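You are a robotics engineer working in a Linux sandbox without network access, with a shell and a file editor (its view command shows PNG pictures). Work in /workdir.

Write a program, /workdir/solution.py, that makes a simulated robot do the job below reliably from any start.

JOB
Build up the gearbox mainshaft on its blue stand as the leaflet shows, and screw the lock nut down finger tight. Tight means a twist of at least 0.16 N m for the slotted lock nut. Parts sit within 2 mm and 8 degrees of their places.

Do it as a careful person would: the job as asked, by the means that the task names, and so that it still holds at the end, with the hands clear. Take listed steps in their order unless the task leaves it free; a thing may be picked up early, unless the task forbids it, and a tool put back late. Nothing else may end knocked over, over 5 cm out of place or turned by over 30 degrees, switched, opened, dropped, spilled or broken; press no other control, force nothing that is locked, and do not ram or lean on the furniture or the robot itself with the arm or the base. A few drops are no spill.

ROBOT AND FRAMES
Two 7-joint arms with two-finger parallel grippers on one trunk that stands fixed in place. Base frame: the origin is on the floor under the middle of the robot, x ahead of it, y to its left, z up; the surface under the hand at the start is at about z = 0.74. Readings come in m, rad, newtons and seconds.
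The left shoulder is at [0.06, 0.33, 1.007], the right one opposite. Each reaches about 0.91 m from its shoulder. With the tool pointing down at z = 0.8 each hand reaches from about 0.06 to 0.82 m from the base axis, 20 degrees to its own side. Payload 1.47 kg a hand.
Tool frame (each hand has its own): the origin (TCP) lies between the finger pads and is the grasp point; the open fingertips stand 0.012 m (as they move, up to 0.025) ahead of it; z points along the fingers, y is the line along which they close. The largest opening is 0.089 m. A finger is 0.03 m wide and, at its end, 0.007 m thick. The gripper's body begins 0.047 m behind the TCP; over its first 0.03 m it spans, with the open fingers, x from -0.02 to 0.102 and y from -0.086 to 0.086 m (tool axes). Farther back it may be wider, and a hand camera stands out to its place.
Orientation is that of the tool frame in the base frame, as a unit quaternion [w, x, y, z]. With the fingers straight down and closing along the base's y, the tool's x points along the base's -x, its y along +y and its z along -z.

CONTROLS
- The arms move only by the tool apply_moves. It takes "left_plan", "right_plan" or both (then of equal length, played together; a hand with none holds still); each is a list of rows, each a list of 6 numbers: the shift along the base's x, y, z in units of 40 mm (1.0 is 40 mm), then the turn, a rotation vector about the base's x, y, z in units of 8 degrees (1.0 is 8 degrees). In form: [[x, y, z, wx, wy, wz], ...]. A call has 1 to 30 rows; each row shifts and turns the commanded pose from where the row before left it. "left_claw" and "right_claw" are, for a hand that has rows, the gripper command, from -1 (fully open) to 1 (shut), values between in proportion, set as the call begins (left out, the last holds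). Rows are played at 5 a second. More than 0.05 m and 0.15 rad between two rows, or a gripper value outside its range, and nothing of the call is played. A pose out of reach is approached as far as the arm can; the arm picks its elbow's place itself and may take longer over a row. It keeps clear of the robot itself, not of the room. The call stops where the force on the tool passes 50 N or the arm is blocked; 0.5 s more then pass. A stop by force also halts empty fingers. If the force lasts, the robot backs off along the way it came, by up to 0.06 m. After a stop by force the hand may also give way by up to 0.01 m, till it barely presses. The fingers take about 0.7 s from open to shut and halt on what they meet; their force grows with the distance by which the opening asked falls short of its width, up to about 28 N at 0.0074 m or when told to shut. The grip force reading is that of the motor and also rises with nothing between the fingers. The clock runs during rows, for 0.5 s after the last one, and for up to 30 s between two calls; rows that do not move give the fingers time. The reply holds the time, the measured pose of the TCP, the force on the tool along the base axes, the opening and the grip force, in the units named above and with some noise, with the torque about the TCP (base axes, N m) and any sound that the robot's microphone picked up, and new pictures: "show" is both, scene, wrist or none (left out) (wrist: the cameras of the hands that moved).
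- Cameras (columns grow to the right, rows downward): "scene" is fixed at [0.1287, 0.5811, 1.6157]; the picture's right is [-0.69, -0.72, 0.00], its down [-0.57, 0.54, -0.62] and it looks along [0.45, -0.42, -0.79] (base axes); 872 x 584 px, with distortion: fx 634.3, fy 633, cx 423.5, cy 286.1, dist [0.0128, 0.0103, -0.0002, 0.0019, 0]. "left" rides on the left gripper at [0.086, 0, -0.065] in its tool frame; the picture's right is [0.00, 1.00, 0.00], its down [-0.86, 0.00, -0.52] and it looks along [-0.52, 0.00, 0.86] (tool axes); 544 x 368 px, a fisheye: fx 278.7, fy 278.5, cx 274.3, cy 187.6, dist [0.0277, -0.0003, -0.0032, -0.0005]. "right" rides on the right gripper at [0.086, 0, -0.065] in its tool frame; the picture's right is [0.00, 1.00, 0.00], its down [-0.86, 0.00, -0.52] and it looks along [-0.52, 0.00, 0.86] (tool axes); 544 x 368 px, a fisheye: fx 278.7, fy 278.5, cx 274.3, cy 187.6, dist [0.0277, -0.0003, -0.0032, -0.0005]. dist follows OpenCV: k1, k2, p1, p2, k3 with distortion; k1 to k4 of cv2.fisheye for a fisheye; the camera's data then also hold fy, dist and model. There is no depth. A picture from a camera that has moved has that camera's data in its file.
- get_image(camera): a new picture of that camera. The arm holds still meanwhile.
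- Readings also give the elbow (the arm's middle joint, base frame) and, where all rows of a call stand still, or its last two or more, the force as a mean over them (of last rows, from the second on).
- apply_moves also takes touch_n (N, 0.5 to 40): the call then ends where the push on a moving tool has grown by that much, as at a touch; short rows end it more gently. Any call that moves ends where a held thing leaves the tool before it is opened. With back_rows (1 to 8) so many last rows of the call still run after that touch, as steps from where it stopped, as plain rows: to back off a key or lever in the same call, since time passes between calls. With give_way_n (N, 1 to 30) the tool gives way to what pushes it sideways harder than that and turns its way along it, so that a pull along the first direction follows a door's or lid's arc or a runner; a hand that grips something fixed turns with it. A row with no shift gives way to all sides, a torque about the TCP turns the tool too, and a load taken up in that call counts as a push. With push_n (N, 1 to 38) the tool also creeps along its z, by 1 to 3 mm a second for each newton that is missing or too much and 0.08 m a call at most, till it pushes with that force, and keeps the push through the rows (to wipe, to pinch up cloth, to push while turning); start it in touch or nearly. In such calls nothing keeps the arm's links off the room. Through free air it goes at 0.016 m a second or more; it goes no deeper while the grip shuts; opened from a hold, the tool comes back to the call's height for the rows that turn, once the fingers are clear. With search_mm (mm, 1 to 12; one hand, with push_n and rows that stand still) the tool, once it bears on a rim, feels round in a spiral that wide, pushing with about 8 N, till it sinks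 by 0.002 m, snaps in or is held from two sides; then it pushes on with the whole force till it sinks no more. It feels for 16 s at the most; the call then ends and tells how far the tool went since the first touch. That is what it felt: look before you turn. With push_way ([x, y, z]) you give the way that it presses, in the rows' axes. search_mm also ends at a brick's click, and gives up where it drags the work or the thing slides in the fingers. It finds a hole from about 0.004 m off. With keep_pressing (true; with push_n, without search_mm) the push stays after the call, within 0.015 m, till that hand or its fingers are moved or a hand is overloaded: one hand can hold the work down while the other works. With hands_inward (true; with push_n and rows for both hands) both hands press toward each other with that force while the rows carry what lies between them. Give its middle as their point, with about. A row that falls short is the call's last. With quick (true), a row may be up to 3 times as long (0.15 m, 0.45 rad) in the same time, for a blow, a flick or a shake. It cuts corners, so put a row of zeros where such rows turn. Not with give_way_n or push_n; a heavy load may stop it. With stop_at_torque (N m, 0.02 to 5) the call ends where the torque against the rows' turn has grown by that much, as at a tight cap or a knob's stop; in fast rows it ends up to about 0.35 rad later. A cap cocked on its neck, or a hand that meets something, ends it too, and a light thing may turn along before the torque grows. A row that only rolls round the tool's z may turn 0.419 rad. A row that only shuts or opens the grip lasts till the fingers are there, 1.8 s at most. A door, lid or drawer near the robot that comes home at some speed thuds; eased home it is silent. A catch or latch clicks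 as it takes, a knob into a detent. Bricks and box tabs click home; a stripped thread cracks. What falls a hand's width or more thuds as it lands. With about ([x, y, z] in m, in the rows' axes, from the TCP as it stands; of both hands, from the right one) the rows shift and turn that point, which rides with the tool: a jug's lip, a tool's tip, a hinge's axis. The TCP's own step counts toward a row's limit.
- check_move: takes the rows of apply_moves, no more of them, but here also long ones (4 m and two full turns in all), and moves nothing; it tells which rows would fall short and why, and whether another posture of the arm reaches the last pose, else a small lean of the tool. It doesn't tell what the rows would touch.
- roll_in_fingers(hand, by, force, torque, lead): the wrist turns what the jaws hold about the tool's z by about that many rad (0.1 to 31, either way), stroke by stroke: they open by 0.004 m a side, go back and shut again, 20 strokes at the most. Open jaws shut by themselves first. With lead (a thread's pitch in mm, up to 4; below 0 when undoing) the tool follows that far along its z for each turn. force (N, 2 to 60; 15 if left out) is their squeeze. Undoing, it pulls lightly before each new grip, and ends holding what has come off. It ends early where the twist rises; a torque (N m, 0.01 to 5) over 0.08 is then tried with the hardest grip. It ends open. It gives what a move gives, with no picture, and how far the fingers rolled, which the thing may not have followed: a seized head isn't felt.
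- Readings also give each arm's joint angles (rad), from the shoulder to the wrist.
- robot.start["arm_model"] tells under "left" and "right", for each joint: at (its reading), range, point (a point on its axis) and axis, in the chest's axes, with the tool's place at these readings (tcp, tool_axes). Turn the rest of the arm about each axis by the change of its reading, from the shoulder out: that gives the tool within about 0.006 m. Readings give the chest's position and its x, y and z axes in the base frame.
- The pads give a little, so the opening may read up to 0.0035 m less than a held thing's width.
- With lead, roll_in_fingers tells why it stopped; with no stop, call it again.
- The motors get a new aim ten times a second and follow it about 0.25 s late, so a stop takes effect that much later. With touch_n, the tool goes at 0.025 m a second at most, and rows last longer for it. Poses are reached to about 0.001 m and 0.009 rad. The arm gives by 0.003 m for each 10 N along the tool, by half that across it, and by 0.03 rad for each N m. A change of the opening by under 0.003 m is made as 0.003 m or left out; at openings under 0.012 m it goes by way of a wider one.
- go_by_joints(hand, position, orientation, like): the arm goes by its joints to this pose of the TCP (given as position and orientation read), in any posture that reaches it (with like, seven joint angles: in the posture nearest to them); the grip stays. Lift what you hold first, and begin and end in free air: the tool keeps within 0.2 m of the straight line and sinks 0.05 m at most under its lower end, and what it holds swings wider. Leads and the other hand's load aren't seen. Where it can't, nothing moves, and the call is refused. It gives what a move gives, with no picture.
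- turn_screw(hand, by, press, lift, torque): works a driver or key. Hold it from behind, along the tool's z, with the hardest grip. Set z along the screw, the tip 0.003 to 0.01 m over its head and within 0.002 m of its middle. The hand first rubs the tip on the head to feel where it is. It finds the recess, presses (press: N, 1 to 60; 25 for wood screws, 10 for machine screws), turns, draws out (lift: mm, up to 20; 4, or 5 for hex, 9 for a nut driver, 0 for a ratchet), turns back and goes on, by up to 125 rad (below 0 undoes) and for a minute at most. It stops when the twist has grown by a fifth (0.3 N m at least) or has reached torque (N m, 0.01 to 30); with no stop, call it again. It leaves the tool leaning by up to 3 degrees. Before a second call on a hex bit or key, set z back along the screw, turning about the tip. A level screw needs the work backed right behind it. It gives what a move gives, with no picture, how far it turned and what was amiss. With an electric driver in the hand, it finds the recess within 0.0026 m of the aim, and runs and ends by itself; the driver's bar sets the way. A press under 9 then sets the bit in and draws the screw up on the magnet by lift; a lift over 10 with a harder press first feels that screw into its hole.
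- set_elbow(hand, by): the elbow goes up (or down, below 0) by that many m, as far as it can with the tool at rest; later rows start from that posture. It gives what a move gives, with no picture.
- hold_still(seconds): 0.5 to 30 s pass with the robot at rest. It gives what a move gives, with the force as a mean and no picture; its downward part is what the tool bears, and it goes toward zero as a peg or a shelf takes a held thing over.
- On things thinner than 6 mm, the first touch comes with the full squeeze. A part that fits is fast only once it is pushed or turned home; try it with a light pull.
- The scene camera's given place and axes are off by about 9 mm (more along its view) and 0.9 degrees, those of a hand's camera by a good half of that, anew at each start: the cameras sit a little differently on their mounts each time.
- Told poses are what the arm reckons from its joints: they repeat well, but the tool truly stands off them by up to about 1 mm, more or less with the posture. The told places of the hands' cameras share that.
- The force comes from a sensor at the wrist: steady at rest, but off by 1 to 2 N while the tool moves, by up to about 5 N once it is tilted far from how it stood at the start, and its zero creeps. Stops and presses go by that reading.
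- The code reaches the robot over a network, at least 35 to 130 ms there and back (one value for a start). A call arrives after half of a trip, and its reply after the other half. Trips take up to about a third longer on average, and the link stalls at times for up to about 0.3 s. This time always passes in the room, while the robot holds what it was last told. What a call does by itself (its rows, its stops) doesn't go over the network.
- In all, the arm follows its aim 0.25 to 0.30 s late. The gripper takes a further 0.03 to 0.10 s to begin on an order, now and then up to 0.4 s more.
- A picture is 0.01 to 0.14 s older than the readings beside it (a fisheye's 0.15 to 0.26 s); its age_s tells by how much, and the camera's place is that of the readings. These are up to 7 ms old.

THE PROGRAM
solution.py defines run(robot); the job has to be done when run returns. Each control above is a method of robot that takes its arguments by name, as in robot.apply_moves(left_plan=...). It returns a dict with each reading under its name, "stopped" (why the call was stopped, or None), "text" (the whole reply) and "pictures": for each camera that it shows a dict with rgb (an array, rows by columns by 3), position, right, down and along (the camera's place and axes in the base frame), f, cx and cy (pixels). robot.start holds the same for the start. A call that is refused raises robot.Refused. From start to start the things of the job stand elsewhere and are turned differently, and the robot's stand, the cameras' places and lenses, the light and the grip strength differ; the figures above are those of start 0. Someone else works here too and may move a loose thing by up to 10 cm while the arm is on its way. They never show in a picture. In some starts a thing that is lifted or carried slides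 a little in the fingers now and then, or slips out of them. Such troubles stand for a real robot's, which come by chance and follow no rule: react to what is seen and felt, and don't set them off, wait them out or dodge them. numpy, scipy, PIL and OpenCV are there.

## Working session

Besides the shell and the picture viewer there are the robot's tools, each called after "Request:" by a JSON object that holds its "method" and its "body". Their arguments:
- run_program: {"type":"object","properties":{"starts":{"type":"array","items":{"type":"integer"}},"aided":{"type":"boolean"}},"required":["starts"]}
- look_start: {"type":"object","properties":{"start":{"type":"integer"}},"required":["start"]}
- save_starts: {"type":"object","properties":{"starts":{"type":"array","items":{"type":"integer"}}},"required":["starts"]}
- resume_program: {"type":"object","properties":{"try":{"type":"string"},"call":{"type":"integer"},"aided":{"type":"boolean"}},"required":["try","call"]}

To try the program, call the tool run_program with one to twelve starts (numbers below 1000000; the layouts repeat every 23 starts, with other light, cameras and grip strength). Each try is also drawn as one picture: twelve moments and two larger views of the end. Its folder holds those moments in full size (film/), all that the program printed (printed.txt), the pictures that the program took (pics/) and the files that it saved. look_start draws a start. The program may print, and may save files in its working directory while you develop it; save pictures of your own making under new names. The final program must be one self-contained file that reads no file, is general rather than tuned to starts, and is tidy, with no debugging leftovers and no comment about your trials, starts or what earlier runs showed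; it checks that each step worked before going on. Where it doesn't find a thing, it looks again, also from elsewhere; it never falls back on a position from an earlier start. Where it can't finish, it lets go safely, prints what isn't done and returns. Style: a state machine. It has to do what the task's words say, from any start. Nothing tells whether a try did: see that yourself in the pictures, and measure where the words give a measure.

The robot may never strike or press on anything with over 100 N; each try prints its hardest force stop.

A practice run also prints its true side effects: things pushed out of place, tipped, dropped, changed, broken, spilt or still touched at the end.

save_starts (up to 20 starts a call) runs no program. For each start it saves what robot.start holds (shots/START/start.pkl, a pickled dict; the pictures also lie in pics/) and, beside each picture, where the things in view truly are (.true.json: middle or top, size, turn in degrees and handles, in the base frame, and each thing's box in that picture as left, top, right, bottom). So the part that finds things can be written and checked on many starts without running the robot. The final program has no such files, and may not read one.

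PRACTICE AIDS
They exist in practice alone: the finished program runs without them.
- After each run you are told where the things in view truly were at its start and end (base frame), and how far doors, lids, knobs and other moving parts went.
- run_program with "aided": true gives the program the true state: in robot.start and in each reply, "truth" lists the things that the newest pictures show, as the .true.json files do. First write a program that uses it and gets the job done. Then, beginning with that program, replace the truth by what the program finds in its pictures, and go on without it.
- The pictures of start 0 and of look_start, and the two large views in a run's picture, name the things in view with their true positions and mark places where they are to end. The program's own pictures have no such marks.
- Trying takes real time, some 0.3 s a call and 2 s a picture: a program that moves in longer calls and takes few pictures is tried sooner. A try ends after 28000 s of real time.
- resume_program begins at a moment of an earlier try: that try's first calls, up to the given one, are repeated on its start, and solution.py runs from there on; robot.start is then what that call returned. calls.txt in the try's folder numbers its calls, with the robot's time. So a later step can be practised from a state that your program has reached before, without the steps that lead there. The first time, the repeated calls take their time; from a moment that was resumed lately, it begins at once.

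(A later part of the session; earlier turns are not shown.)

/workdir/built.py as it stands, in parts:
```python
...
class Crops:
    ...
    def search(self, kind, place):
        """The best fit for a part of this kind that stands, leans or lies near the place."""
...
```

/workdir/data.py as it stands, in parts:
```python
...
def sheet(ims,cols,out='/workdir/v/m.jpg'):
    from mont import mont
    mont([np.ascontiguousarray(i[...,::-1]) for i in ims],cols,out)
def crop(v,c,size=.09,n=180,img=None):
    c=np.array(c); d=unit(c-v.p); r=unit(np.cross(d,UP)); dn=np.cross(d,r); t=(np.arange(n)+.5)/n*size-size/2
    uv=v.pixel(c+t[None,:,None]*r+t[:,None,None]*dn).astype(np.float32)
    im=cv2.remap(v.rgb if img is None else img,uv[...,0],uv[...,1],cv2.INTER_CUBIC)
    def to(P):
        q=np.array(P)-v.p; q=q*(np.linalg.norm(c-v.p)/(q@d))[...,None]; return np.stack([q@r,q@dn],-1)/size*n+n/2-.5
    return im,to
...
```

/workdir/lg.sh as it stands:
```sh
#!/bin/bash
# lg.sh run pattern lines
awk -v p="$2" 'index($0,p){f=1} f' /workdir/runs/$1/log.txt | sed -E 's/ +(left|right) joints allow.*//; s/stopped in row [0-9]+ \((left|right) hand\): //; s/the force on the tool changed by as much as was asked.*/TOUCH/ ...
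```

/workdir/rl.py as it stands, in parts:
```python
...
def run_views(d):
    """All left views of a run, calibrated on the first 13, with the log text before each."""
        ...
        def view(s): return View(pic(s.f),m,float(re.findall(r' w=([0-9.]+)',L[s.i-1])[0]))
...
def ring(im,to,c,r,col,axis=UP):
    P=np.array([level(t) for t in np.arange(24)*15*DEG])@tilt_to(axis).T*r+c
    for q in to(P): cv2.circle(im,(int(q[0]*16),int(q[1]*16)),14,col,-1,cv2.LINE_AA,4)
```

Request:
{"method": "run_program", "body": {"starts": [23,24,25,26,28,32,34,36], "aided": true}}

```text
start 23: the program ran to its end; ended at 819 s after 616 calls; force stops 0; side effects: none; picture: runs/023_start23/film.png
truly, at the start (base frame, m): bronze thrust washer middle [0.569, -0.072, 0.759], turned -88.0 degrees; large needle bearing middle [0.499, -0.073, 0.761], turned 48.0 degrees; large gear middle [0.42, 0.412, 0.753], turned 16.0 degrees; brass synchro ring middle [0.649, 0.021, 0.761], turned -88.0 degrees; splined hub middle [0.68, 0.441, 0.756], turned 151.0 degrees; grooved sleeve middle [0.558, 0.226, 0.75], turned 153.0 degrees; brass synchro ring middle [0.652, -0.069, 0.761], turned -88.0 degrees; small needle bearing middle [0.474, 0.151, 0.752], turned 167.0 degrees; medium gear middle [0.822, 0.471, 0.752], turned 168.0 degrees; black spacer middle [0.565, 0.118, 0.747], turned 68.0 degrees; small gear middle [0.354, 0.231, 0.749], turned 14.0 degrees; ball bearing middle [0.734, 0.143, 0.746], turned -108.0 degrees; steel washer middle [0.434, -0.078, 0.759], turned -88.0 degrees; slotted lock nut middle [0.712, 0.26, 0.746], turned 101.0 degrees
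truly, at the end (base frame, m): large gear middle [0.64, 0.178, 0.8], turned 9.0 degrees; grooved sleeve middle [0.64, 0.178, 0.821], turned 109.0 degrees; brass synchro ring middle [0.641, 0.177, 0.832], turned -126.0 degrees; medium gear middle [0.641, 0.177, 0.841], turned 111.0 degrees; black spacer middle [0.64, 0.177, 0.86], turned -85.0 degrees; small gear middle [0.64, 0.177, 0.877], turned 58.0 degrees; ball bearing middle [0.64, 0.177, 0.892], turned 103.0 degrees; steel washer middle [0.64, 0.177, 0.899], turned -45.0 degrees; slotted lock nut middle [0.712, 0.26, 0.746], turned 101.0 degrees
bronze thrust washer: +0.2 mm from its seat
large needle bearing: -0.5 mm from its seat
large gear: -0.3 mm from its seat
brass synchro ring: -0.2 mm from its seat
splined hub: -0.1 mm from its seat
grooved sleeve: -0.6 mm from its seat
brass synchro ring: -0.4 mm from its seat
small needle bearing: -0.8 mm from its seat
medium gear: -0.2 mm from its seat
black spacer: -0.0 mm from its seat
small gear: +0.2 mm from its seat
ball bearing: +0.3 mm from its seat
steel washer: +1.7 mm from its seat
steel washer: +1.7 mm from its seat
steel washer: +1.8 mm from its seat
steel washer: +1.8 mm from its seat
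steel washer: +1.7 mm from its seat
steel washer: +1.9 mm from its seat
steel washer: +1.8 mm from its seat
steel washer: +1.8 mm from its seat
steel washer: +1.6 mm from its seat
Not done: steel washer, slotted lock nut

start 24: the program ran to its end; ended at 1277 s after 954 calls; force stops 0; side effects: none; picture: runs/023_start24/film.png
truly, at the start (base frame, m): bronze thrust washer middle [0.609, -0.153, 0.759], turned -99.0 degrees; large needle bearing middle [0.582, 0.005, 0.757], turned 49.0 degrees; large gear middle [0.56, 0.412, 0.761], turned -24.0 degrees; brass synchro ring middle [0.706, -0.078, 0.761], turned -99.0 degrees; splined hub middle [0.526, 0.162, 0.748], turned -155.0 degrees; grooved sleeve middle [0.466, 0.313, 0.758], turned 26.0 degrees; brass synchro ring middle [0.691, -0.167, 0.761], turned -99.0 degrees; small needle bearing middle [0.752, 0.109, 0.752], turned -143.0 degrees; medium gear middle [0.588, 0.282, 0.76], turned 49.0 degrees; black spacer middle [0.711, 0.048, 0.747], turned -92.0 degrees; small gear middle [0.859, 0.371, 0.749], turned -23.0 degrees; ball bearing middle [0.545, 0.074, 0.746], turned -122.0 degrees; steel washer middle [0.476, -0.131, 0.759], turned -99.0 degrees; slotted lock nut middle [0.624, 0.193, 0.751], turned 17.0 degrees
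truly, at the end (base frame, m): large gear middle [0.639, 0.127, 0.8], turned -20.0 degrees; grooved sleeve middle [0.64, 0.127, 0.821], turned -28.0 degrees; brass synchro ring middle [0.64, 0.128, 0.832], turned -130.0 degrees; medium gear middle [0.64, 0.128, 0.841], turned 92.0 degrees; black spacer middle [0.64, 0.127, 0.86], turned 112.0 degrees; small gear middle [0.64, 0.127, 0.877], turned -58.0 degrees; ball bearing middle [0.64, 0.127, 0.892], turned -126.0 degrees; steel washer middle [0.64, 0.127, 0.899], turned -41.0 degrees; slotted lock nut middle [0.624, 0.193, 0.751], turned 17.0 degrees; parts board middle [0.611, 0.345, 0.751], turned -84.0 degrees
bronze thrust washer: -0.1 mm from its seat
large needle bearing: -0.6 mm from its seat
large gear: +0.0 mm from its seat
brass synchro ring: -0.5 mm from its seat
splined hub: -0.1 mm from its seat
grooved sleeve: -0.5 mm from its seat
brass synchro ring: -0.3 mm from its seat
small needle bearing: the fingers met something on their way down
small needle bearing: the fingers met something on their way down
small needle bearing: the fingers met something on their way down
small needle bearing: -0.4 mm from its seat
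medium gear: the medium gear slipped out of the fingers
medium gear: -0.1 mm from its seat
black spacer: +0.1 mm from its seat
small gear: the camera cannot get near it
small gear: +0.3 mm from its seat
ball bearing: +0.2 mm from its seat
steel washer: +1.8 mm from its seat
steel washer: +1.8 mm from its seat
steel washer: +1.5 mm from its seat
steel washer: +1.7 mm from its seat
steel washer: +1.6 mm from its seat
steel washer: +1.8 mm from its seat
steel washer: +1.7 mm from its seat
steel washer: +1.9 mm from its seat
steel washer: +1.6 mm from its seat
Not done: steel washer, slotted lock nut

start 25: the program ran to its end; ended at 459 s after 321 calls; force stops 0; side effects: ms ring a is still touched; picture: runs/023_start25/film.png
truly, at the start (base frame, m): bronze thrust washer middle [0.617, -0.1, 0.759], turned -100.0 degrees; large needle bearing middle [0.738, 0.16, 0.753], turned -77.0 degrees; large gear middle [0.671, 0.454, 0.761], turned 103.0 degrees; brass synchro ring middle [0.714, -0.026, 0.761], turned -100.0 degrees; splined hub middle [0.526, 0.179, 0.748], turned -88.0 degrees; grooved sleeve middle [0.472, 0.344, 0.756], turned 165.0 degrees; brass synchro ring middle [0.698, -0.115, 0.761], turned -100.0 degrees; small needle bearing middle [0.658, 0.019, 0.76], turned 146.0 degrees; medium gear middle [0.367, 0.38, 0.752], turned 93.0 degrees; black spacer middle [0.616, -0.164, 0.752], turned -1.0 degrees; small gear middle [0.771, 0.469, 0.757], turned -38.0 degrees; ball bearing middle [0.436, 0.143, 0.746], turned -37.0 degrees; steel washer middle [0.484, -0.076, 0.759], turned -100.0 degrees; slotted lock nut middle [0.63, 0.245, 0.746], turned 18.0 degrees
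truly, at the end (base frame, m): large needle bearing middle [0.64, 0.178, 0.8], turned -91.0 degrees; large gear middle [0.64, 0.178, 0.8], turned 89.0 degrees; brass synchro ring middle [0.361, 0.4, 1.08], turned 96.0 degrees; splined hub middle [0.526, 0.179, 0.748], turned -88.0 degrees; grooved sleeve middle [0.472, 0.344, 0.756], turned 165.0 degrees; brass synchro ring middle [0.699, -0.115, 0.761], turned -100.0 degrees; small needle bearing middle [0.658, 0.019, 0.76], turned 146.0 degrees; medium gear middle [0.367, 0.38, 0.752], turned 93.0 degrees; black spacer middle [0.616, -0.164, 0.752], turned -1.0 degrees; small gear middle [0.771, 0.469, 0.757], turned -38.0 degrees; ball bearing middle [0.436, 0.143, 0.746], turned -37.0 degrees; steel washer middle [0.484, -0.076, 0.759], turned -100.0 degrees; slotted lock nut middle [0.63, 0.245, 0.746], turned 18.0 degrees; parts board middle [0.635, 0.377, 0.751], turned -90.0 degrees
bronze thrust washer: the shaft's collar is not where it was expected
bronze thrust washer: +0.0 mm from its seat
large needle bearing: -0.6 mm from its seat
large gear: -0.0 mm from its seat
brass synchro ring: the brass synchro ring slipped out of the fingers
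brass synchro ring: there is no place to set it down
brass synchro ring: there is no place to set it down
brass synchro ring: there is no place to set it down
brass synchro ring: there is no place to set it down
brass synchro ring: there is no place to set it down
brass synchro ring: there is no place to set it down
brass synchro ring: there is no place to set it down
brass synchro ring: there is no place to set it down
While leaving: there is no place to set it down
Not done: brass synchro ring, splined hub, grooved sleeve, brass synchro ring, small needle bearing, medium gear, black spacer, small gear, ball bearing, steel washer, slotted lock nut

start 26: the program ran to its end; ended at 1504 s after 835 calls; force stops 0; side effects: none; picture: runs/023_start26/film.png
truly, at the start (base frame, m): bronze thrust washer middle [0.66, -0.068, 0.759], turned -90.0 degrees; large needle bearing middle [0.416, 0.133, 0.753], turned 128.0 degrees; large gear middle [0.768, 0.474, 0.759], turned 97.0 degrees; brass synchro ring middle [0.743, 0.022, 0.761], turned -90.0 degrees; splined hub middle [0.491, 0.194, 0.748], turned 95.0 degrees; grooved sleeve middle [0.735, 0.204, 0.75], turned 113.0 degrees; brass synchro ring middle [0.743, -0.068, 0.761], turned -90.0 degrees; small needle bearing middle [0.552, 0.198, 0.752], turned 170.0 degrees; medium gear middle [0.587, 0.548, 0.752], turned 172.0 degrees; black spacer middle [0.702, -0.161, 0.747], turned -108.0 degrees; small gear middle [0.472, 0.268, 0.756], turned 150.0 degrees; ball bearing middle [0.585, -0.104, 0.754], turned -2.0 degrees; steel washer middle [0.525, -0.068, 0.759], turned -90.0 degrees; slotted lock nut middle [0.615, 0.348, 0.754], turned -170.0 degrees
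truly, at the end (base frame, m): large gear middle [0.64, 0.177, 0.8], turned 56.0 degrees; grooved sleeve middle [0.64, 0.177, 0.821], turned 112.0 degrees; brass synchro ring middle [0.64, 0.177, 0.832], turned 154.0 degrees; medium gear middle [0.64, 0.177, 0.841], turned 105.0 degrees; black spacer middle [0.64, 0.177, 0.86], turned -116.0 degrees; small gear middle [0.64, 0.177, 0.877], turned -178.0 degrees; ball bearing middle [0.64, 0.177, 0.892], turned 24.0 degrees; steel washer middle [0.64, 0.177, 0.899], turned -46.0 degrees; slotted lock nut middle [0.64, 0.177, 0.909], turned 177.0 degrees; parts board middle [0.611, 0.374, 0.751], turned -89.0 degrees
bronze thrust washer: -0.2 mm from its seat
large needle bearing: -0.9 mm from its seat
large gear: -0.3 mm from its seat
brass synchro ring: -0.3 mm from its seat
splined hub: -0.1 mm from its seat
grooved sleeve: -0.9 mm from its seat
brass synchro ring: -0.6 mm from its seat
small needle bearing: +0.2 mm from its seat
small needle bearing: a move fell short: stopped in row 2 (left hand): the held thing left the tool; the commanded pose is now the measured one
small needle bearing: -0.6 mm from its seat
medium gear: -0.1 mm from its seat
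black spacer: -0.2 mm from its seat
small gear: +0.3 mm from its seat
ball bearing: +0.3 mm from its seat
steel washer: +1.5 mm from its seat
steel washer: +1.6 mm from its seat
steel washer: +1.7 mm from its seat
steel washer: +1.6 mm from its seat
steel washer: +1.6 mm from its seat
steel washer: +1.5 mm from its seat
steel washer: +1.6 mm from its seat
steel washer: +1.5 mm from its seat
steel washer: +1.5 mm from its seat
slotted lock nut: the slotted lock nut slipped out of the fingers
slotted lock nut: +11.2 mm from its seat
slotted lock nut: +2.1 mm from its seat
slotted lock nut: +2.4 mm from its seat
slotted lock nut: +2.4 mm from its seat
slotted lock nut: +2.2 mm from its seat
slotted lock nut: +2.3 mm from its seat
slotted lock nut: +2.3 mm from its seat
slotted lock nut: a move fell short: out of reach
While leaving: a move fell short: out of reach
Not done: slotted lock nut

start 28: the program ran to its end; ended at 1109 s after 809 calls; force stops 0; side effects: none; picture: runs/023_start28/film.png
truly, at the start (base frame, m): bronze thrust washer middle [0.66, -0.168, 0.759], turned -90.0 degrees; large needle bearing middle [0.397, 0.101, 0.753], turned -140.0 degrees; large gear middle [0.742, 0.253, 0.761], turned 96.0 degrees; brass synchro ring middle [0.743, -0.078, 0.761], turned -90.0 degrees; splined hub middle [0.494, 0.062, 0.748], turned -11.0 degrees; grooved sleeve middle [0.746, 0.158, 0.755], turned 45.0 degrees; brass synchro ring middle [0.743, -0.168, 0.761], turned -90.0 degrees; small needle bearing middle [0.727, 0.032, 0.752], turned 159.0 degrees; medium gear middle [0.61, 0.437, 0.752], turned 169.0 degrees; black spacer middle [0.614, 0.004, 0.747], turned -116.0 degrees; small gear middle [0.412, 0.217, 0.749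], turned -125.0 degrees; ball bearing middle [0.749, -0.272, 0.746], turned -47.0 degrees; steel washer middle [0.525, -0.168, 0.759], turned -90.0 degrees; slotted lock nut middle [0.653, 0.246, 0.754], turned 33.0 degrees
truly, at the end (base frame, m): large gear middle [0.64, 0.077, 0.8], turned 68.0 degrees; splined hub middle [0.64, 0.077, 0.821], turned 58.0 degrees; grooved sleeve middle [0.64, 0.077, 0.821], turned 48.0 degrees; brass synchro ring middle [0.743, -0.168, 0.761], turned -90.0 degrees; small needle bearing middle [0.727, 0.032, 0.752], turned 159.0 degrees; medium gear middle [0.61, 0.437, 0.752], turned 169.0 degrees; black spacer middle [0.614, 0.004, 0.747], turned -116.0 degrees; small gear middle [0.412, 0.217, 0.749], turned -125.0 degrees; ball bearing middle [0.749, -0.272, 0.746], turned -47.0 degrees; steel washer middle [0.525, -0.168, 0.759], turned -90.0 degrees; slotted lock nut middle [0.653, 0.246, 0.754], turned 33.0 degrees
bronze thrust washer: -0.3 mm from its seat
large needle bearing: -0.9 mm from its seat
large gear: it is not where it was seen
large gear: -0.5 mm from its seat
brass synchro ring: -0.8 mm from its seat
splined hub: -0.4 mm from its seat
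grooved sleeve: the grooved sleeve slipped out of the fingers
grooved sleeve: -0.9 mm from its seat
brass synchro ring: the camera cannot get near it
brass synchro ring: the camera cannot get near it
brass synchro ring: the camera cannot get near it
brass synchro ring: the camera cannot get near it
brass synchro ring: it is not where it was seen
brass synchro ring: the camera cannot get near it
brass synchro ring: the camera cannot get near it
brass synchro ring: the camera cannot get near it
brass synchro ring: the camera cannot get near it
Not done: brass synchro ring, small needle bearing, medium gear, black spacer, small gear, ball bearing, steel washer, slotted lock nut

start 32: the program ran to its end; ended at 1515 s after 835 calls; force stops 0; side effects: none; picture: runs/023_start32/film.png
truly, at the start (base frame, m): bronze thrust washer middle [0.66, -0.118, 0.759], turned -90.0 degrees; large needle bearing middle [0.534, 0.056, 0.753], turned -140.0 degrees; large gear middle [0.765, 0.412, 0.761], turned 40.0 degrees; brass synchro ring middle [0.743, -0.028, 0.761], turned -90.0 degrees; splined hub middle [0.71, 0.157, 0.748], turned -3.0 degrees; grooved sleeve middle [0.555, 0.491, 0.75], turned -21.0 degrees; brass synchro ring middle [0.743, -0.118, 0.761], turned -90.0 degrees; small needle bearing middle [0.77, 0.088, 0.752], turned -108.0 degrees; medium gear middle [0.5, 0.165, 0.752], turned -90.0 degrees; black spacer middle [0.384, 0.044, 0.747], turned -152.0 degrees; small gear middle [0.505, 0.396, 0.757], turned 95.0 degrees; ball bearing middle [0.404, -0.085, 0.746], turned 136.0 degrees; steel washer middle [0.525, -0.118, 0.759], turned -90.0 degrees; slotted lock nut middle [0.461, 0.28, 0.746], turned 116.0 degrees
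truly, at the end (base frame, m): large gear middle [0.64, 0.127, 0.8], turned 5.0 degrees; grooved sleeve middle [0.64, 0.128, 0.821], turned -89.0 degrees; brass synchro ring middle [0.64, 0.128, 0.832], turned 166.0 degrees; medium gear middle [0.64, 0.128, 0.841], turned -43.0 degrees; black spacer middle [0.64, 0.127, 0.86], turned -114.0 degrees; small gear middle [0.64, 0.127, 0.877], turned 118.0 degrees; ball bearing middle [0.64, 0.127, 0.892], turned 163.0 degrees; steel washer middle [0.64, 0.127, 0.899], turned -91.0 degrees; slotted lock nut middle [0.64, 0.127, 0.907], turned -175.0 degrees
bronze thrust washer: -0.4 mm from its seat
large needle bearing: -0.6 mm from its seat
large gear: -0.3 mm from its seat
brass synchro ring: -0.5 mm from its seat
splined hub: -0.1 mm from its seat
grooved sleeve: -0.8 mm from its seat
brass synchro ring: -0.6 mm from its seat
small needle bearing: -0.7 mm from its seat
medium gear: -0.3 mm from its seat
black spacer: -0.1 mm from its seat
small gear: -0.1 mm from its seat
ball bearing: +0.1 mm from its seat
steel washer: +1.5 mm from its seat
steel washer: +1.6 mm from its seat
steel washer: +1.4 mm from its seat
slotted lock nut: +11.2 mm from its seat
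slotted lock nut: +2.3 mm from its seat
slotted lock nut: +2.0 mm from its seat
slotted lock nut: +2.2 mm from its seat
slotted lock nut: +2.3 mm from its seat
slotted lock nut: +2.2 mm from its seat
slotted lock nut: +2.1 mm from its seat
slotted lock nut: +2.3 mm from its seat
slotted lock nut: +2.3 mm from its seat
Not done: slotted lock nut

start 34: the program ran to its end; ended at 1439 s after 908 calls; force stops 0; side effects: none; picture: runs/023_start34/film.png
truly, at the start (base frame, m): bronze thrust washer middle [0.673, -0.165, 0.759], turned -90.0 degrees; large needle bearing middle [0.564, 0.06, 0.756], turned -94.0 degrees; large gear middle [0.747, 0.056, 0.753], turned -180.0 degrees; brass synchro ring middle [0.756, -0.075, 0.761], turned -90.0 degrees; splined hub middle [0.624, 0.242, 0.756], turned 135.0 degrees; grooved sleeve middle [0.571, 0.453, 0.75], turned -53.0 degrees; brass synchro ring middle [0.756, -0.165, 0.761], turned -90.0 degrees; small needle bearing middle [0.535, -0.013, 0.756], turned -128.0 degrees; medium gear middle [0.52, 0.291, 0.76], turned -122.0 degrees; black spacer middle [0.531, 0.09, 0.747], turned -113.0 degrees; small gear middle [0.459, 0.04, 0.749], turned -94.0 degrees; ball bearing middle [0.411, -0.132, 0.746], turned -80.0 degrees; steel washer middle [0.538, -0.166, 0.759], turned -90.0 degrees; slotted lock nut middle [0.509, 0.148, 0.754], turned -170.0 degrees; yellow hose middle [0.558, -0.443, 0.743]
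truly, at the end (base frame, m): large gear middle [0.641, 0.077, 0.8], turned 180.0 degrees; grooved sleeve middle [0.64, 0.077, 0.821], turned -110.0 degrees; brass synchro ring middle [0.64, 0.077, 0.832], turned -177.0 degrees; medium gear middle [0.64, 0.077, 0.841], turned -117.0 degrees; black spacer middle [0.64, 0.077, 0.86], turned -95.0 degrees; small gear middle [0.64, 0.077, 0.877], turned -58.0 degrees; ball bearing middle [0.64, 0.077, 0.892], turned -21.0 degrees; steel washer middle [0.64, 0.077, 0.899], turned -93.0 degrees; slotted lock nut middle [0.64, 0.077, 0.909], turned -146.0 degrees
bronze thrust washer: -0.2 mm from its seat
large needle bearing: it is not where it was seen
large needle bearing: the camera cannot get near it
large needle bearing: it is not where it was seen
large needle bearing: the camera cannot get near it
large needle bearing: -0.9 mm from its seat
large gear: -0.4 mm from its seat
brass synchro ring: -0.8 mm from its seat
splined hub: -0.2 mm from its seat
grooved sleeve: -0.6 mm from its seat
brass synchro ring: -0.6 mm from its seat
small needle bearing: -0.5 mm from its seat
medium gear: -0.2 mm from its seat
black spacer: -0.2 mm from its seat
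small gear: -0.2 mm from its seat
ball bearing: a move fell short: stopped in row 2 (left hand): the held thing left the tool; the commanded pose is now the measured one
ball bearing: -0.0 mm from its seat
steel washer: +1.5 mm from its seat
steel washer: +1.5 mm from its seat
slotted lock nut: +11.1 mm from its seat
slotted lock nut: +2.2 mm from its seat
slotted lock nut: +2.3 mm from its seat
slotted lock nut: a move fell short: out of reach
slotted lock nut: a move fell short: out of reach
slotted lock nut: a move fell short: out of reach
slotted lock nut: a move fell short: out of reach
slotted lock nut: a move fell short: out of reach
slotted lock nut: a move fell short: out of reach
While leaving: a move fell short: out of reach
Not done: slotted lock nut

start 36: the program ran to its end; ended at 896 s after 635 calls; force stops 0; side effects: none; picture: runs/023_start36/film.png
truly, at the start (base frame, m): bronze thrust washer middle [0.564, -0.047, 0.759], turned -101.0 degrees; large needle bearing middle [0.481, 0.198, 0.753], turned 125.0 degrees; large gear middle [0.692, 0.469, 0.761], turned 123.0 degrees; brass synchro ring middle [0.663, 0.025, 0.761], turned -101.0 degrees; splined hub middle [0.417, 0.406, 0.748], turned -30.0 degrees; grooved sleeve middle [0.851, 0.492, 0.75], turned 169.0 degrees; brass synchro ring middle [0.646, -0.063, 0.761], turned -101.0 degrees; small needle bearing middle [0.713, 0.255, 0.754], turned 93.0 degrees; medium gear middle [0.536, 0.309, 0.756], turned -96.0 degrees; black spacer middle [0.385, -0.067, 0.752], turned -31.0 degrees; small gear middle [0.711, 0.603, 0.749], turned -52.0 degrees; ball bearing middle [0.501, 0.107, 0.754], turned 112.0 degrees; steel washer middle [0.432, -0.02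, 0.759], turned -101.0 degrees; slotted lock nut middle [0.561, 0.542, 0.75], turned -8.0 degrees
truly, at the end (base frame, m): large gear middle [0.64, 0.227, 0.8], turned 81.0 degrees; grooved sleeve middle [0.64, 0.228, 0.821], turned 111.0 degrees; brass synchro ring middle [0.64, 0.228, 0.832], turned -116.0 degrees; medium gear middle [0.64, 0.227, 0.841], turned -90.0 degrees; black spacer middle [0.64, 0.227, 0.86], turned 41.0 degrees; small gear middle [0.64, 0.227, 0.877], turned -122.0 degrees; ball bearing middle [0.64, 0.227, 0.892], turned 126.0 degrees; steel washer middle [0.64, 0.227, 0.899], turned -54.0 degrees; slotted lock nut middle [0.561, 0.542, 0.75], turned -8.0 degrees; parts board middle [0.635, 0.427, 0.751], turned -90.0 degrees
bronze thrust washer: -0.1 mm from its seat
large needle bearing: -0.2 mm from its seat
large gear: -0.2 mm from its seat
brass synchro ring: -0.3 mm from its seat
splined hub: +0.2 mm from its seat
grooved sleeve: -0.6 mm from its seat
brass synchro ring: -0.3 mm from its seat
small needle bearing: -0.2 mm from its seat
medium gear: -0.0 mm from its seat
black spacer: +0.3 mm from its seat
small gear: +0.3 mm from its seat
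ball bearing: +0.2 mm from its seat
steel washer: +1.7 mm from its seat
steel washer: +1.6 mm from its seat
steel washer: +1.7 mm from its seat
steel washer: +1.8 mm from its seat
steel washer: +1.6 mm from its seat
steel washer: +1.9 mm from its seat
steel washer: +1.6 mm from its seat
steel washer: +1.7 mm from its seat
steel washer: +1.5 mm from its seat
Not done: steel washer, slotted lock nut
```

```bash
cd /workdir; tail -qn1 runs/023_start*/log.txt; ./lg.sh 023_start24 '== pick step 7' 16 230; echo; ./lg.sh 023_start25 '== gauge_shaft' 400 230 | grep -B7 -m1 '!!'; grep -m1 '   tip' runs/023_start25/log.txt | cut -c1-100
```

```text
END t=819 cpu=51 real=1042
END t=1277 cpu=92 real=1640
END t=459 cpu=75 real=574
END t=1504 cpu=55 real=1920
END t=1109 cpu=140 real=1216
END t=1515 cpu=54 real=1667
END t=1439 cpu=125 real=1669
END t=896 cpu=53 real=1145
== pick step 7 small needle bearing attempts 0 t=483 cpu=37 real=651
   grasp left lean 50 open 0.044 cost 0.74 p [0.7462 0.1031 0.7704] y [ 0.82 -0.57 -0.  ]
  #344 t=485.0 {'left_claw': 0.009009009009009139, 'd': [0.0, 0.0, 0.0], 'n': 1} -> p=[0.7597 0.0961 0.8674] w=0.0436 F=[-0.1  0.4 -0.2] T=[-0.06  0.   -0.03] 
  #345 t=486.5 l go_by_ {} -> p=[0.7198 0.1095 0.9285] w=0.0436 F=[ 0.1  0.5 -0.1] T=[-0.08  0.03 -0.05] 
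  #346 t=492.0 l go_by_ {} -> p=[0.7455 0.1032 0.9255] w=0.0436 F=[-0.1  0.4  0. ] T=[-0.05  0.02 -0.04] 
  #347 t=492.9 l go_by_ {} -> p=[0.7462 0.1026 0.8274] w=0.0436 F=[0.1 0.2 0.3] T=[-0.05  0.02 -0.02] 
  #348 t=494.0 l hold_s {'seconds': 0.5} -> p=[0.7459 0.103  0.8253] w=0.0436 F=[0.  0.3 0.3] T=[-0.06  0.05 -0.01] 
  #349 image left (pic 46)
   measure small needle bearing at [0.7512 0.1096 0.752 ] tilt 0.0 score 0.42 | err [-0.8  0.6  0. ] true tilt 0 yaw -143.0
   grasp left lean 50 open 0.044 cost 0.34 p [0.7463 0.103  0.7704] y [ 0.8 -0.6 -0. ]
  #350 t=495.4 {'left_claw': 0.009009009009009139, 'd': [0.0, 0.0, 0.0], 'n': 1} -> p=[0.7459 0.103  0.8253] w=0.0436 F=[0.  0.4 0.2] T=[-0.06  0.04 -0.02] 
  #351 t=496.3 l go_by_ {} -> p=[0.7457 0.1031 0.8252] w=0.0436 F=[-0.5  0.9  0.3] T=[-0.12  0.01 -0.11] 
  #352 t=497.3 [0.6, -0.1, -24.8, -0.1, 0.1, 0.0], 'n': 2} -> p=[0.7466 0.1026 0.8007] w=0.0436 F=[ 0.9 -0.4  0.8] T=[-0.01  0.1   0.  ] 
  #353 t=499.5 {'touch_n': 5, 'd': [-0.3, 0.4, -30.3, -0.1, -0.0, -0.2], 'n': 7} -> p=[0.7472 0.1038 0.7775] w=0.0436 F=[-0.5  0.3  0.9] T=[-0.01  0.06 -0.06] TOUCH
!! pick: the fingers met something on their way down
== recover step 7 small needle bearing attempts 1 t=500 cpu=38 real=677

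  #49 t=87.9 l hold_s {'seconds': 0.5} -> p=[0.6342 0.1952 0.9553] w=0.0889 F=[1.4 0.2 0.4] T=[ 0.03  0.13 -0.1 ] 
  #50 image left (pic 15)
  #51 t=88.7 [0.0, 0.0, 0.0], 'n': 1} -> p=[0.6341 0.1951 0.9553] w=0.0889 F=[1.4 0.2 0.5] T=[ 0.03  0.12 -0.09] 
  #52 t=90.3 [2.0, 9.0, -10.5, -13.7, 2.4, 0.1], 'n': 4} -> p=[0.6364 0.2043 0.9451] w=0.0889 F=[1.7 0.9 0.4] T=[-0.02  0.11 -0.14] 
  #53 t=91.1 [-0.2, -0.2, -0.2, -0.4, 0.2, -0.2], 'n': 1} -> p=[0.6365 0.204  0.9446] w=0.0889 F=[2.1 0.8 0.6] T=[ 0.02  0.13 -0.18] 
  #54 t=92.5 {'left_claw': 0.32432432432432434, 'd': [0.0, 0.0, 0.0], 'n': 1} -> p=[0.6364 0.2039 0.9444] w=0.0299 F=[2.1 0.8 0.5] T=[ 0.02  0.13 -0.18] 
  #55 t=95.5 {'touch_n': 8, 'd': [-0.3, 0.2, -141.1, 0.1, 0.1, -0.1], 'n': 29} -> p=[0.6376 0.2056 0.8939] w=0.0304 F=[ 5.7  1.7 -1.3] T=[ 0.06  0.11 -0.06] TOUCH
!! gauge_shaft: the shaft's collar is not where it was expected
   tip [0.6396 0.1775 0.9165] heading -100.0 feel -0.00026392583454704077 []
```

```bash
cd /workdir; ./lg.sh 023_start25 '== pick step 3' 400 200 | grep -v -E '^  #|found' | head -24; echo; ./lg.sh 023_start26 '== thread step 7' 400 210 | grep -B9 -m1 '!!'; echo; ./lg.sh 023_start34 '== tighten' 400 300 | grep -B14 -m1 '!!'
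```

```text
== pick step 3 brass synchro ring attempts 0 t=344 cpu=57 real=456
   grasp left lean 50 open 0.068 cost 0.37 p [ 0.7071 -0.0274  0.7808] y [ 0.21 -0.98 -0.  ]
   measure brass synchro ring at [ 0.7132 -0.0264  0.761 ] tilt 0.0 score 0.51 | err [-0.8 -0.4  0. ] true tilt 0 yaw -100.0
   grasp left lean 50 open 0.068 cost 0.05 p [ 0.7069 -0.0274  0.7808] y [ 0.15 -0.99  0.  ]
== thread step 3 brass synchro ring attempts 0 t=361 cpu=58 real=471
!! thread: the brass synchro ring slipped out of the fingers
== recover step 3 brass synchro ring attempts 1 t=365 cpu=58 real=475
== survey step 3 brass synchro ring attempts 1 t=366 cpu=58 real=476
== locate step 3 brass synchro ring attempts 1 t=409 cpu=74 real=533
   measure brass synchro ring at [0.7214 0.2318 0.743 ] tilt 0.0 score 0.48 | err [-0.6 -0.2  0. ] true tilt 0 yaw -22.0
== pick step 3 brass synchro ring attempts 1 t=435 cpu=75 real=550
   grasp left lean 0 open 0.068 cost 7.19 p [0.7214 0.2318 0.7627] y [-0.84  0.55 -0.  ]
   measure brass synchro ring at [0.7214 0.2318 0.743 ] tilt 0.0 score 0.48 | err [-0.6 -0.2  0. ] true tilt 0 yaw -22.0
   grasp left lean 0 open 0.068 cost 7.41 p [0.7214 0.2318 0.7628] y [-0.88  0.47  0.  ]
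== set_aside step 3 brass synchro ring attempts 1 t=449 cpu=75 real=562
!! set_aside: there is no place to set it down
== recover step 3 brass synchro ring attempts 2 t=449 cpu=75 real=562
== set_aside step 3 brass synchro ring attempts 2 t=450 cpu=75 real=564
!! set_aside: there is no place to set it down
== recover step 3 brass synchro ring attempts 3 t=450 cpu=75 real=564
== set_aside step 3 brass synchro ring attempts 3 t=450 cpu=75 real=564
!! set_aside: there is no place to set it down
== recover step 3 brass synchro ring attempts 4 t=450 cpu=75 real=564
== set_aside step 3 brass synchro ring attempts 4 t=450 cpu=75 real=564

   foot over seat 0.6 True
  #371 t=527.1 {'left_claw': 0.018018018018018056, 'd': [0.0, 0.0, 0.0], 'n': 1} -> p=[0.6418 0.1865 0.8614] w=0.0437 F=[-0.4  0.8  1.7] T=[-0.06  0.01  0.01] 
== check step 7 small needle bearing attempts 0 t=527 cpu=45 real=702
  #372 t=528.4 [0.0, 0.0, 43.4], 'n': 3} -> p=[0.6414 0.1863 0.904 ] w=0.0437 F=[-0.1  0.4 -0.3] T=[-0.05  0.03 -0.02] 
  #373 t=529.8 [1.0, 6.5, -2.2, -13.5, 2.3, -0.0], 'n': 4} -> p=[0.6425 0.1922 0.9025] w=0.0437 F=[-0.3  0.3 -0.3] T=[-0.03  0.03  0.01] 
  #374 t=530.8 [-0.1, 0.4, -0.5, -0.3, 0.1, -0.1], 'n': 1} -> p=[0.6424 0.1931 0.9014] w=0.0437 F=[-0.4  0.4 -0.2] T=[-0.03  0.01  0.03] 
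  #375 t=531.8 {'left_claw': 0.45945945945945943, 'd': [0.0, 0.0, 0.0], 'n': 1} -> p=[0.6425 0.1932 0.9015] w=0.0245 F=[-0.3  0.2 -0.2] T=[-0.02  0.02  0.01] 
  #376 t=534.0 {'touch_n': 8, 'd': [-0.1, -0.4, -29.1, 0.3, 0.1, -0.0], 'n': 6} -> p=[0.6427 0.1932 0.878 ] w=0.0213 F=[-1.   0.9  2.6] T=[-0.01  0.06  0.08] TOUCH
  #377 t=535.2 [0.0, 0.0, 98.0], 'n': 4} -> p=[0.6424 0.1924 0.9213] w=0.0227 F=[-0.3  0.3 -0.2] T=[-0.02  0.02  0.  ] the held thing left the tool; the commanded pose is now the measured one stopped in row 2 (
!! check: a move fell short: the held thing left the tool; the commanded pose is now the measured one

  #882 t=1373.0 {'left_claw': 0.5382882882882882, 'd': [0.0, 0.0, 0.0], 'n': 1} -> p=[0.6425 0.0931 0.9661] w=0.0204 F=[ 1.7 -0.8  0.7] T=[ 0.12  0.12 -0.25] 
  #883 t=1375.3 {'touch_n': 8, 'd': [0.1, 0.1, -35.7, 0.1, 0.1, 0.0], 'n': 8} -> p=[0.6427 0.0933 0.938 ] w=0.0199 F=[ 1.4 -0.4  1.4] T=[ 0.11  0.1  -0.22] TOUCH
== tighten step 13 slotted lock nut attempts 3 t=1375 cpu=125 real=1607
  #884 t=1376.3 [0.0, 0.0, 38.1], 'n': 2} -> p=[0.6423 0.0931 0.9752] w=0.0204 F=[ 1.5 -1.   0.5] T=[ 0.11  0.12 -0.24] 
  #885 t=1377.5 {'left_claw': 0.009009009009009139, 'd': [0.0, 0.0, 0.0], 'n': 1} -> p=[0.6423 0.0931 0.9755] w=0.0444 F=[ 1.6 -0.9  0.4] T=[ 0.09  0.13 -0.26] 
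  #886 t=1378.4 l go_by_ {} -> p=[0.6425 0.0931 1.0047] w=0.0444 F=[ 1.6 -0.7  0.4] T=[ 0.09  0.12 -0.24] 
  #887 t=1380.3 l go_by_ {} -> p=[0.6402 0.0769 1.0067] w=0.0444 F=[ 1.5 -0.4  0.7] T=[ 0.04  0.26 -0.06] 
  #888 t=1381.4 l go_by_ {} -> p=[0.6394 0.0777 0.9765] w=0.0444 F=[ 1.5 -0.5  0.7] T=[ 0.06  0.27 -0.05] 
  #889 t=1382.7 [0.5, -0.1, -46.2, -0.2, 0.0, 0.1], 'n': 4} -> p=[0.6395 0.077  0.9305] w=0.0444 F=[ 1.3 -0.8  1. ] T=[ 0.1   0.24 -0.06] 
  #890 t=1383.5 [0.3, 0.4, -0.1, 0.0, 0.0, 0.1], 'n': 1} -> p=[0.6404 0.0778 0.9309] w=0.0444 F=[ 1.5 -0.8  0.9] T=[ 0.09  0.27 -0.06] 
  #891 t=1384.3 [-0.4, -0.1, -0.4, 0.0, 0.1, -0.0], 'n': 1} -> p=[0.6404 0.0778 0.9297] w=0.0444 F=[ 1.3 -0.8  0.8] T=[ 0.1   0.23 -0.05] 
  #892 t=1385.0 [-0.4, -0.1, 0.4, 0.0, 0.1, 0.1], 'n': 1} -> p=[0.6396 0.0773 0.931 ] w=0.0444 F=[ 1.4 -0.3  0.9] T=[ 0.03  0.25 -0.06] 
  #893 t=1418.3 l roll_i {'by': -6.283185307179586, 'force': 15, 'torque': 0.25, 'lead': np.float64(-1.5)} -> p=[0.6399 0.0766 0.9324] w=0.0473 F=[ 1.1 -0.4  0.5] T=[ 0.03  0.2  -0.05]  fingers rolled=-6.283 strokes=4
  #894 t=1423.2 [-0.0, 1.0, -0.7, -0.1, 0.6, 179.0], 'n': 30} -> p=[0.6405 0.0781 0.9324] w=0.0473 F=[ 1.2 -0.4  0.7] T=[ 0.03  0.22 -0.06]  left hand out of reach, approached as far as the arm can=row 18 (row 18: joint 7 at its end (1 is at the shoulder); short by 0.0 m and 0.087 rad)
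!! tighten: a move fell short: out of reach
```

```bash
cd /workdir; ./lg.sh 023_start24 '== pick step 7' 900 170 | grep -E "TOUCH|grasp|^!!|== thread" | head -16; ./lg.sh 023_start24 '== locate step 10' 200 130 | grep -v -E '^  #' | head -12; ./lg.sh 023_start24 '== survey step 8' 200 130 | grep 'found small gear' | head -1; echo; ./lg.sh 023_start34 '== locate step 1 ' 900 130 | grep -E '^(!!|== [lpst]|   measure|   grasp|   found large needle)' | head -30; ./lg.sh 023_start34 '#894 t' 6 200
```

```text
   grasp left lean 50 open 0.044 cost 0.74 p [0.7462 0.1031 0.7704] y [ 0.82 -0.57 -0.  ]
   grasp left lean 50 open 0.044 cost 0.34 p [0.7463 0.103  0.7704] y [ 0.8 -0.6 -0. ]
  #353 t=499.5 {'touch_n': 5, 'd': [-0.3, 0.4, -30.3, -0.1, -0.0, -0.2], 'n': 7} -> p=[0.7472 0.1038 0.7775] w=0.0436 F=[-0.5  0.3  0.9] T=[-0.01  0.06 -0.06] TOUCH
!! pick: the fingers met something on their way down
   grasp left lean 50 open 0.044 cost 0.43 p [0.7485 0.1175 0.7704] y [-0.95 -0.31  0.  ]
   grasp left lean 50 open 0.044 cost 0.48 p [0.7481 0.1177 0.7704] y [-0.94 -0.35 -0.  ]
  #418 t=580.9 {'touch_n': 5, 'd': [0.0, -0.2, -29.7, 0.0, -0.1, 0.1], 'n': 6} -> p=[0.7485 0.1187 0.7776] w=0.0439 F=[0.3 0.  0.6] T=[-0.01  0.1  -0.04] TOUCH
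!! pick: the fingers met something on their way down
   grasp left lean 50 open 0.044 cost 0.48 p [0.7483 0.1176 0.7704] y [-0.94 -0.35 -0.  ]
   grasp left lean 50 open 0.044 cost 0.42 p [0.7484 0.1179 0.7704] y [-0.95 -0.31 -0.  ]
  #481 t=665.9 {'touch_n': 5, 'd': [0.2, -0.0, -29.8, 0.2, -0.2, 0.1], 'n': 6} -> p=[0.7484 0.1187 0.7768] w=0.0436 F=[ 0.8 -0.1 -0.2] T=[-0.01  0.07 -0.05] TOUCH
!! pick: the fingers met something on their way down
   grasp left lean 50 open 0.044 cost 0.46 p [0.7487 0.1175 0.7704] y [-0.95 -0.31 -0.  ]
   grasp left lean 50 open 0.044 cost 0.44 p [0.7486 0.1177 0.7704] y [-0.95 -0.3  -0.  ]
  #543 t=748.9 {'touch_n': 5, 'd': [0.3, -0.0, -30.1, 0.0, 0.0, 0.2], 'n': 7} -> p=[0.7495 0.1184 0.7712] w=0.0439 F=[ 1.9  0.6 -0.5] T=[ 0.01  0.06 -0.13] TOUCH
== thread step 7 small needle bearing attempts 3 t=752 cpu=70 real=947
== locate step 10 small gear attempts 0 t=995 cpu=81 real=1325
!! locate: the camera cannot get near it
== recover step 10 small gear attempts 1 t=1000 cpu=81 real=1330
== survey step 10 small gear attempts 1 t=1002 cpu=81 real=1331
   found small gear [0.8572 0.3712 0.7493] 1 0.37
   found ball bearing [0.544  0.0747 0.7459] 3 0.33
   found steel washer [ 0.4749 -0.1302  0.7593] 2 0.44
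   found slotted lock nut [0.623  0.1932 0.7513] 21 0.23
== locate step 10 small gear attempts 1 t=1051 cpu=87 real=1374
   measure small gear at [0.8578 0.3716 0.749 ] tilt 0.0 score 0.51 | err [-1.2  0.6  0. ] true tilt 0 yaw -23.0
== pick step 10 small gear attempts 1 t=1064 cpu=88 real=1384
   grasp left lean 58 open 0.063 cost 0.82 p [0.8512 0.3791 0.7679] y [-0.75 -0.66 -0.  ]
   found small gear [0.8553 0.3703 0.7505] 4 0.32

== locate step 1 large needle bearing attempts 0 t=145 cpu=32 real=256
!! measure: it is not where it was seen
!! locate: it is not where it was seen
== survey step 1 large needle bearing attempts 1 t=152 cpu=32 real=262
   found large needle bearing [0.9381 0.2673 0.7592] 94 -0.22
== locate step 1 large needle bearing attempts 1 t=204 cpu=49 real=323
!! locate: the camera cannot get near it
== survey step 1 large needle bearing attempts 2 t=228 cpu=49 real=338
   found large needle bearing [0.5638 0.0613 0.7567] 82 -0.36
== locate step 1 large needle bearing attempts 2 t=279 cpu=71 real=401
   measure large needle bearing at [0.5626 0.0614 0.756 ] tilt 90.0 score 0.14 | err [-1.4  1.4  0. ] true tilt 90 yaw -94.0
== pick step 1 large needle bearing attempts 2 t=312 cpu=71 real=425
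   grasp left lean -90 open 0.048 cost 8.53 p [0.5626 0.0614 0.7755] y [0.08 1.   0.  ]
   measure large needle bearing at [0.5627 0.0615 0.756 ] tilt 90.0 score 0.13 | err [-1.3  1.5  0. ] true tilt 90 yaw -94.0
   grasp left lean -90 open 0.048 cost 8.47 p [0.5627 0.0615 0.7755] y [0.08 1.   0.  ]
== set_aside step 1 large needle bearing attempts 2 t=323 cpu=72 real=435
== locate step 1 large needle bearing attempts 3 t=332 cpu=72 real=446
!! measure: it is not where it was seen
!! locate: it is not where it was seen
== survey step 1 large needle bearing attempts 4 t=338 cpu=72 real=452
   found large needle bearing [ 0.9411 -0.1778  0.7609] 86 -0.1
== locate step 1 large needle bearing attempts 4 t=386 cpu=90 real=509
!! locate: the camera cannot get near it
== survey step 1 large needle bearing attempts 5 t=404 cpu=90 real=520
   found large needle bearing [0.3817 0.1191 0.7554] 92 -0.35
== locate step 1 large needle bearing attempts 5 t=454 cpu=107 real=577
   measure large needle bearing at [0.3804 0.1198 0.756 ] tilt 90.0 score 0.13 | err [-0.6  0.8  0. ] true tilt 90 yaw -45.0
== pick step 1 large needle bearing attempts 5 t=476 cpu=107 real=592
   grasp left lean 68 open 0.048 cost 0.93 p [0.373  0.1085 0.7738] y [-0.67  0.72  0.17]
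   measure large needle bearing at [0.3808 0.1201 0.756 ] tilt 90.0 score 0.14 | err [-0.2  1.1  0. ] true tilt 90 yaw -45.0
  #894 t=1423.2 [-0.0, 1.0, -0.7, -0.1, 0.6, 179.0], 'n': 30} -> p=[0.6405 0.0781 0.9324] w=0.0473 F=[ 1.2 -0.4  0.7] T=[ 0.03  0.22 -0.06]  left hand out of reach, approached as far as the arm can=ro
!! tighten: a move fell short: out of reach
== recover step 13 slotted lock nut attempts 4 t=1423 cpu=125 real=1658
  #895 t=1425.0 {'left_claw': -0.3355855855855856, 'd': [0.0, 0.0, 0.0], 'n': 1} -> p=[0.6406 0.0768 0.9324] w=0.0592 F=[ 1.2 -0.4  0.6] T=[ 0.03  0.22 -0.06] 
  #896 t=1425.7 [0.0, 0.0, 40.2], 'n': 2} -> p=[0.6389 0.076  0.9428] w=0.0592 F=[ 1.3 -0.2  0.7] T=[ 0.01  0.23 -0.07]  left hand out of reach, approached as far as the arm can=row 1 (row 1: joint 7 
!! recover: a move fell short: out of reach
```

```bash
cd /workdir; python3 - <<'E'
from rl import *
V,L=run_views('runs/023_start25'); print(L[14+13:14+13+0]); 
for l in L[:75]:
    if 'image' not in l and re.search(r'#4[0-9] ',l): print(l[:150])
ims=[]
tip=np.array([.6396,.1775,.9165])
for v in V[13:15]:
    im,to=crop(v.view(),tip,.07,270); ring(im,to,tip,.0065,(255,0,0)); ims.append(im)
V,L=run_views('runs/023_start24')
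v=[v for v in V if 'pick step 7' in v.state][0].view(); ims.append(cv2.resize(v.rgb,(399,270))[:,64:334])
f=sorted(glob.glob('runs/023_start24/film/*')); print(f[:3],len(f))
sheet(ims,3)
E
```

```text
[]
  #41 t=51.6 l go_by_ {} -> p=[0.5165 0.0214 0.9806] w=0.0889 F=[1.5 0.1 0.8] T=[ 0.04  0.18 -0.02] 
  #42 t=52.6 l hold_s {'seconds': 0.5} -> p=[0.5163 0.0211 0.9808] w=0.0889 F=[1.7 0.  0.8] T=[ 0.04  0.19 -0.04] 
  #44 t=84.0 l go_by_ {} -> p=[0.6361 0.1929 0.9754] w=0.0889 F=[1.7 0.4 0.7] T=[ 0.02  0.14 -0.1 ] 
  #45 t=85.0 l apply_ {'d': [-0.4, 0.2, -20.1, 0.1, -0.1, 0.1], 'n': 2} -> p=[0.6353 0.1935 0.9551] w=0.0889 F=[1.2 0.6 0.4] T=[-0.01  0.11 -0.06] 
  #46 t=86.0 l hold_s {'seconds': 0.5} -> p=[0.6353 0.1936 0.9554] w=0.0889 F=[1.3 0.5 0.3] T=[-0.01  0.13 -0.08] 
  #48 t=86.9 l apply_ {'d': [-0.7, 1.9, -0.1, 0.1, -0.0, 0.1], 'n': 1} -> p=[0.6342 0.1954 0.9554] w=0.0889 F=[1.3 0.1 0.4] T=[ 0.04  0.12 -0.09] 
  #49 t=87.9 l hold_s {'seconds': 0.5} -> p=[0.6342 0.1952 0.9553] w=0.0889 F=[1.4 0.2 0.4] T=[ 0.03  0.13 -0.1 ] 
['runs/023_start24/film/00_0s.png', 'runs/023_start24/film/01_41s.png', 'runs/023_start24/film/02_103s.png'] 12
```

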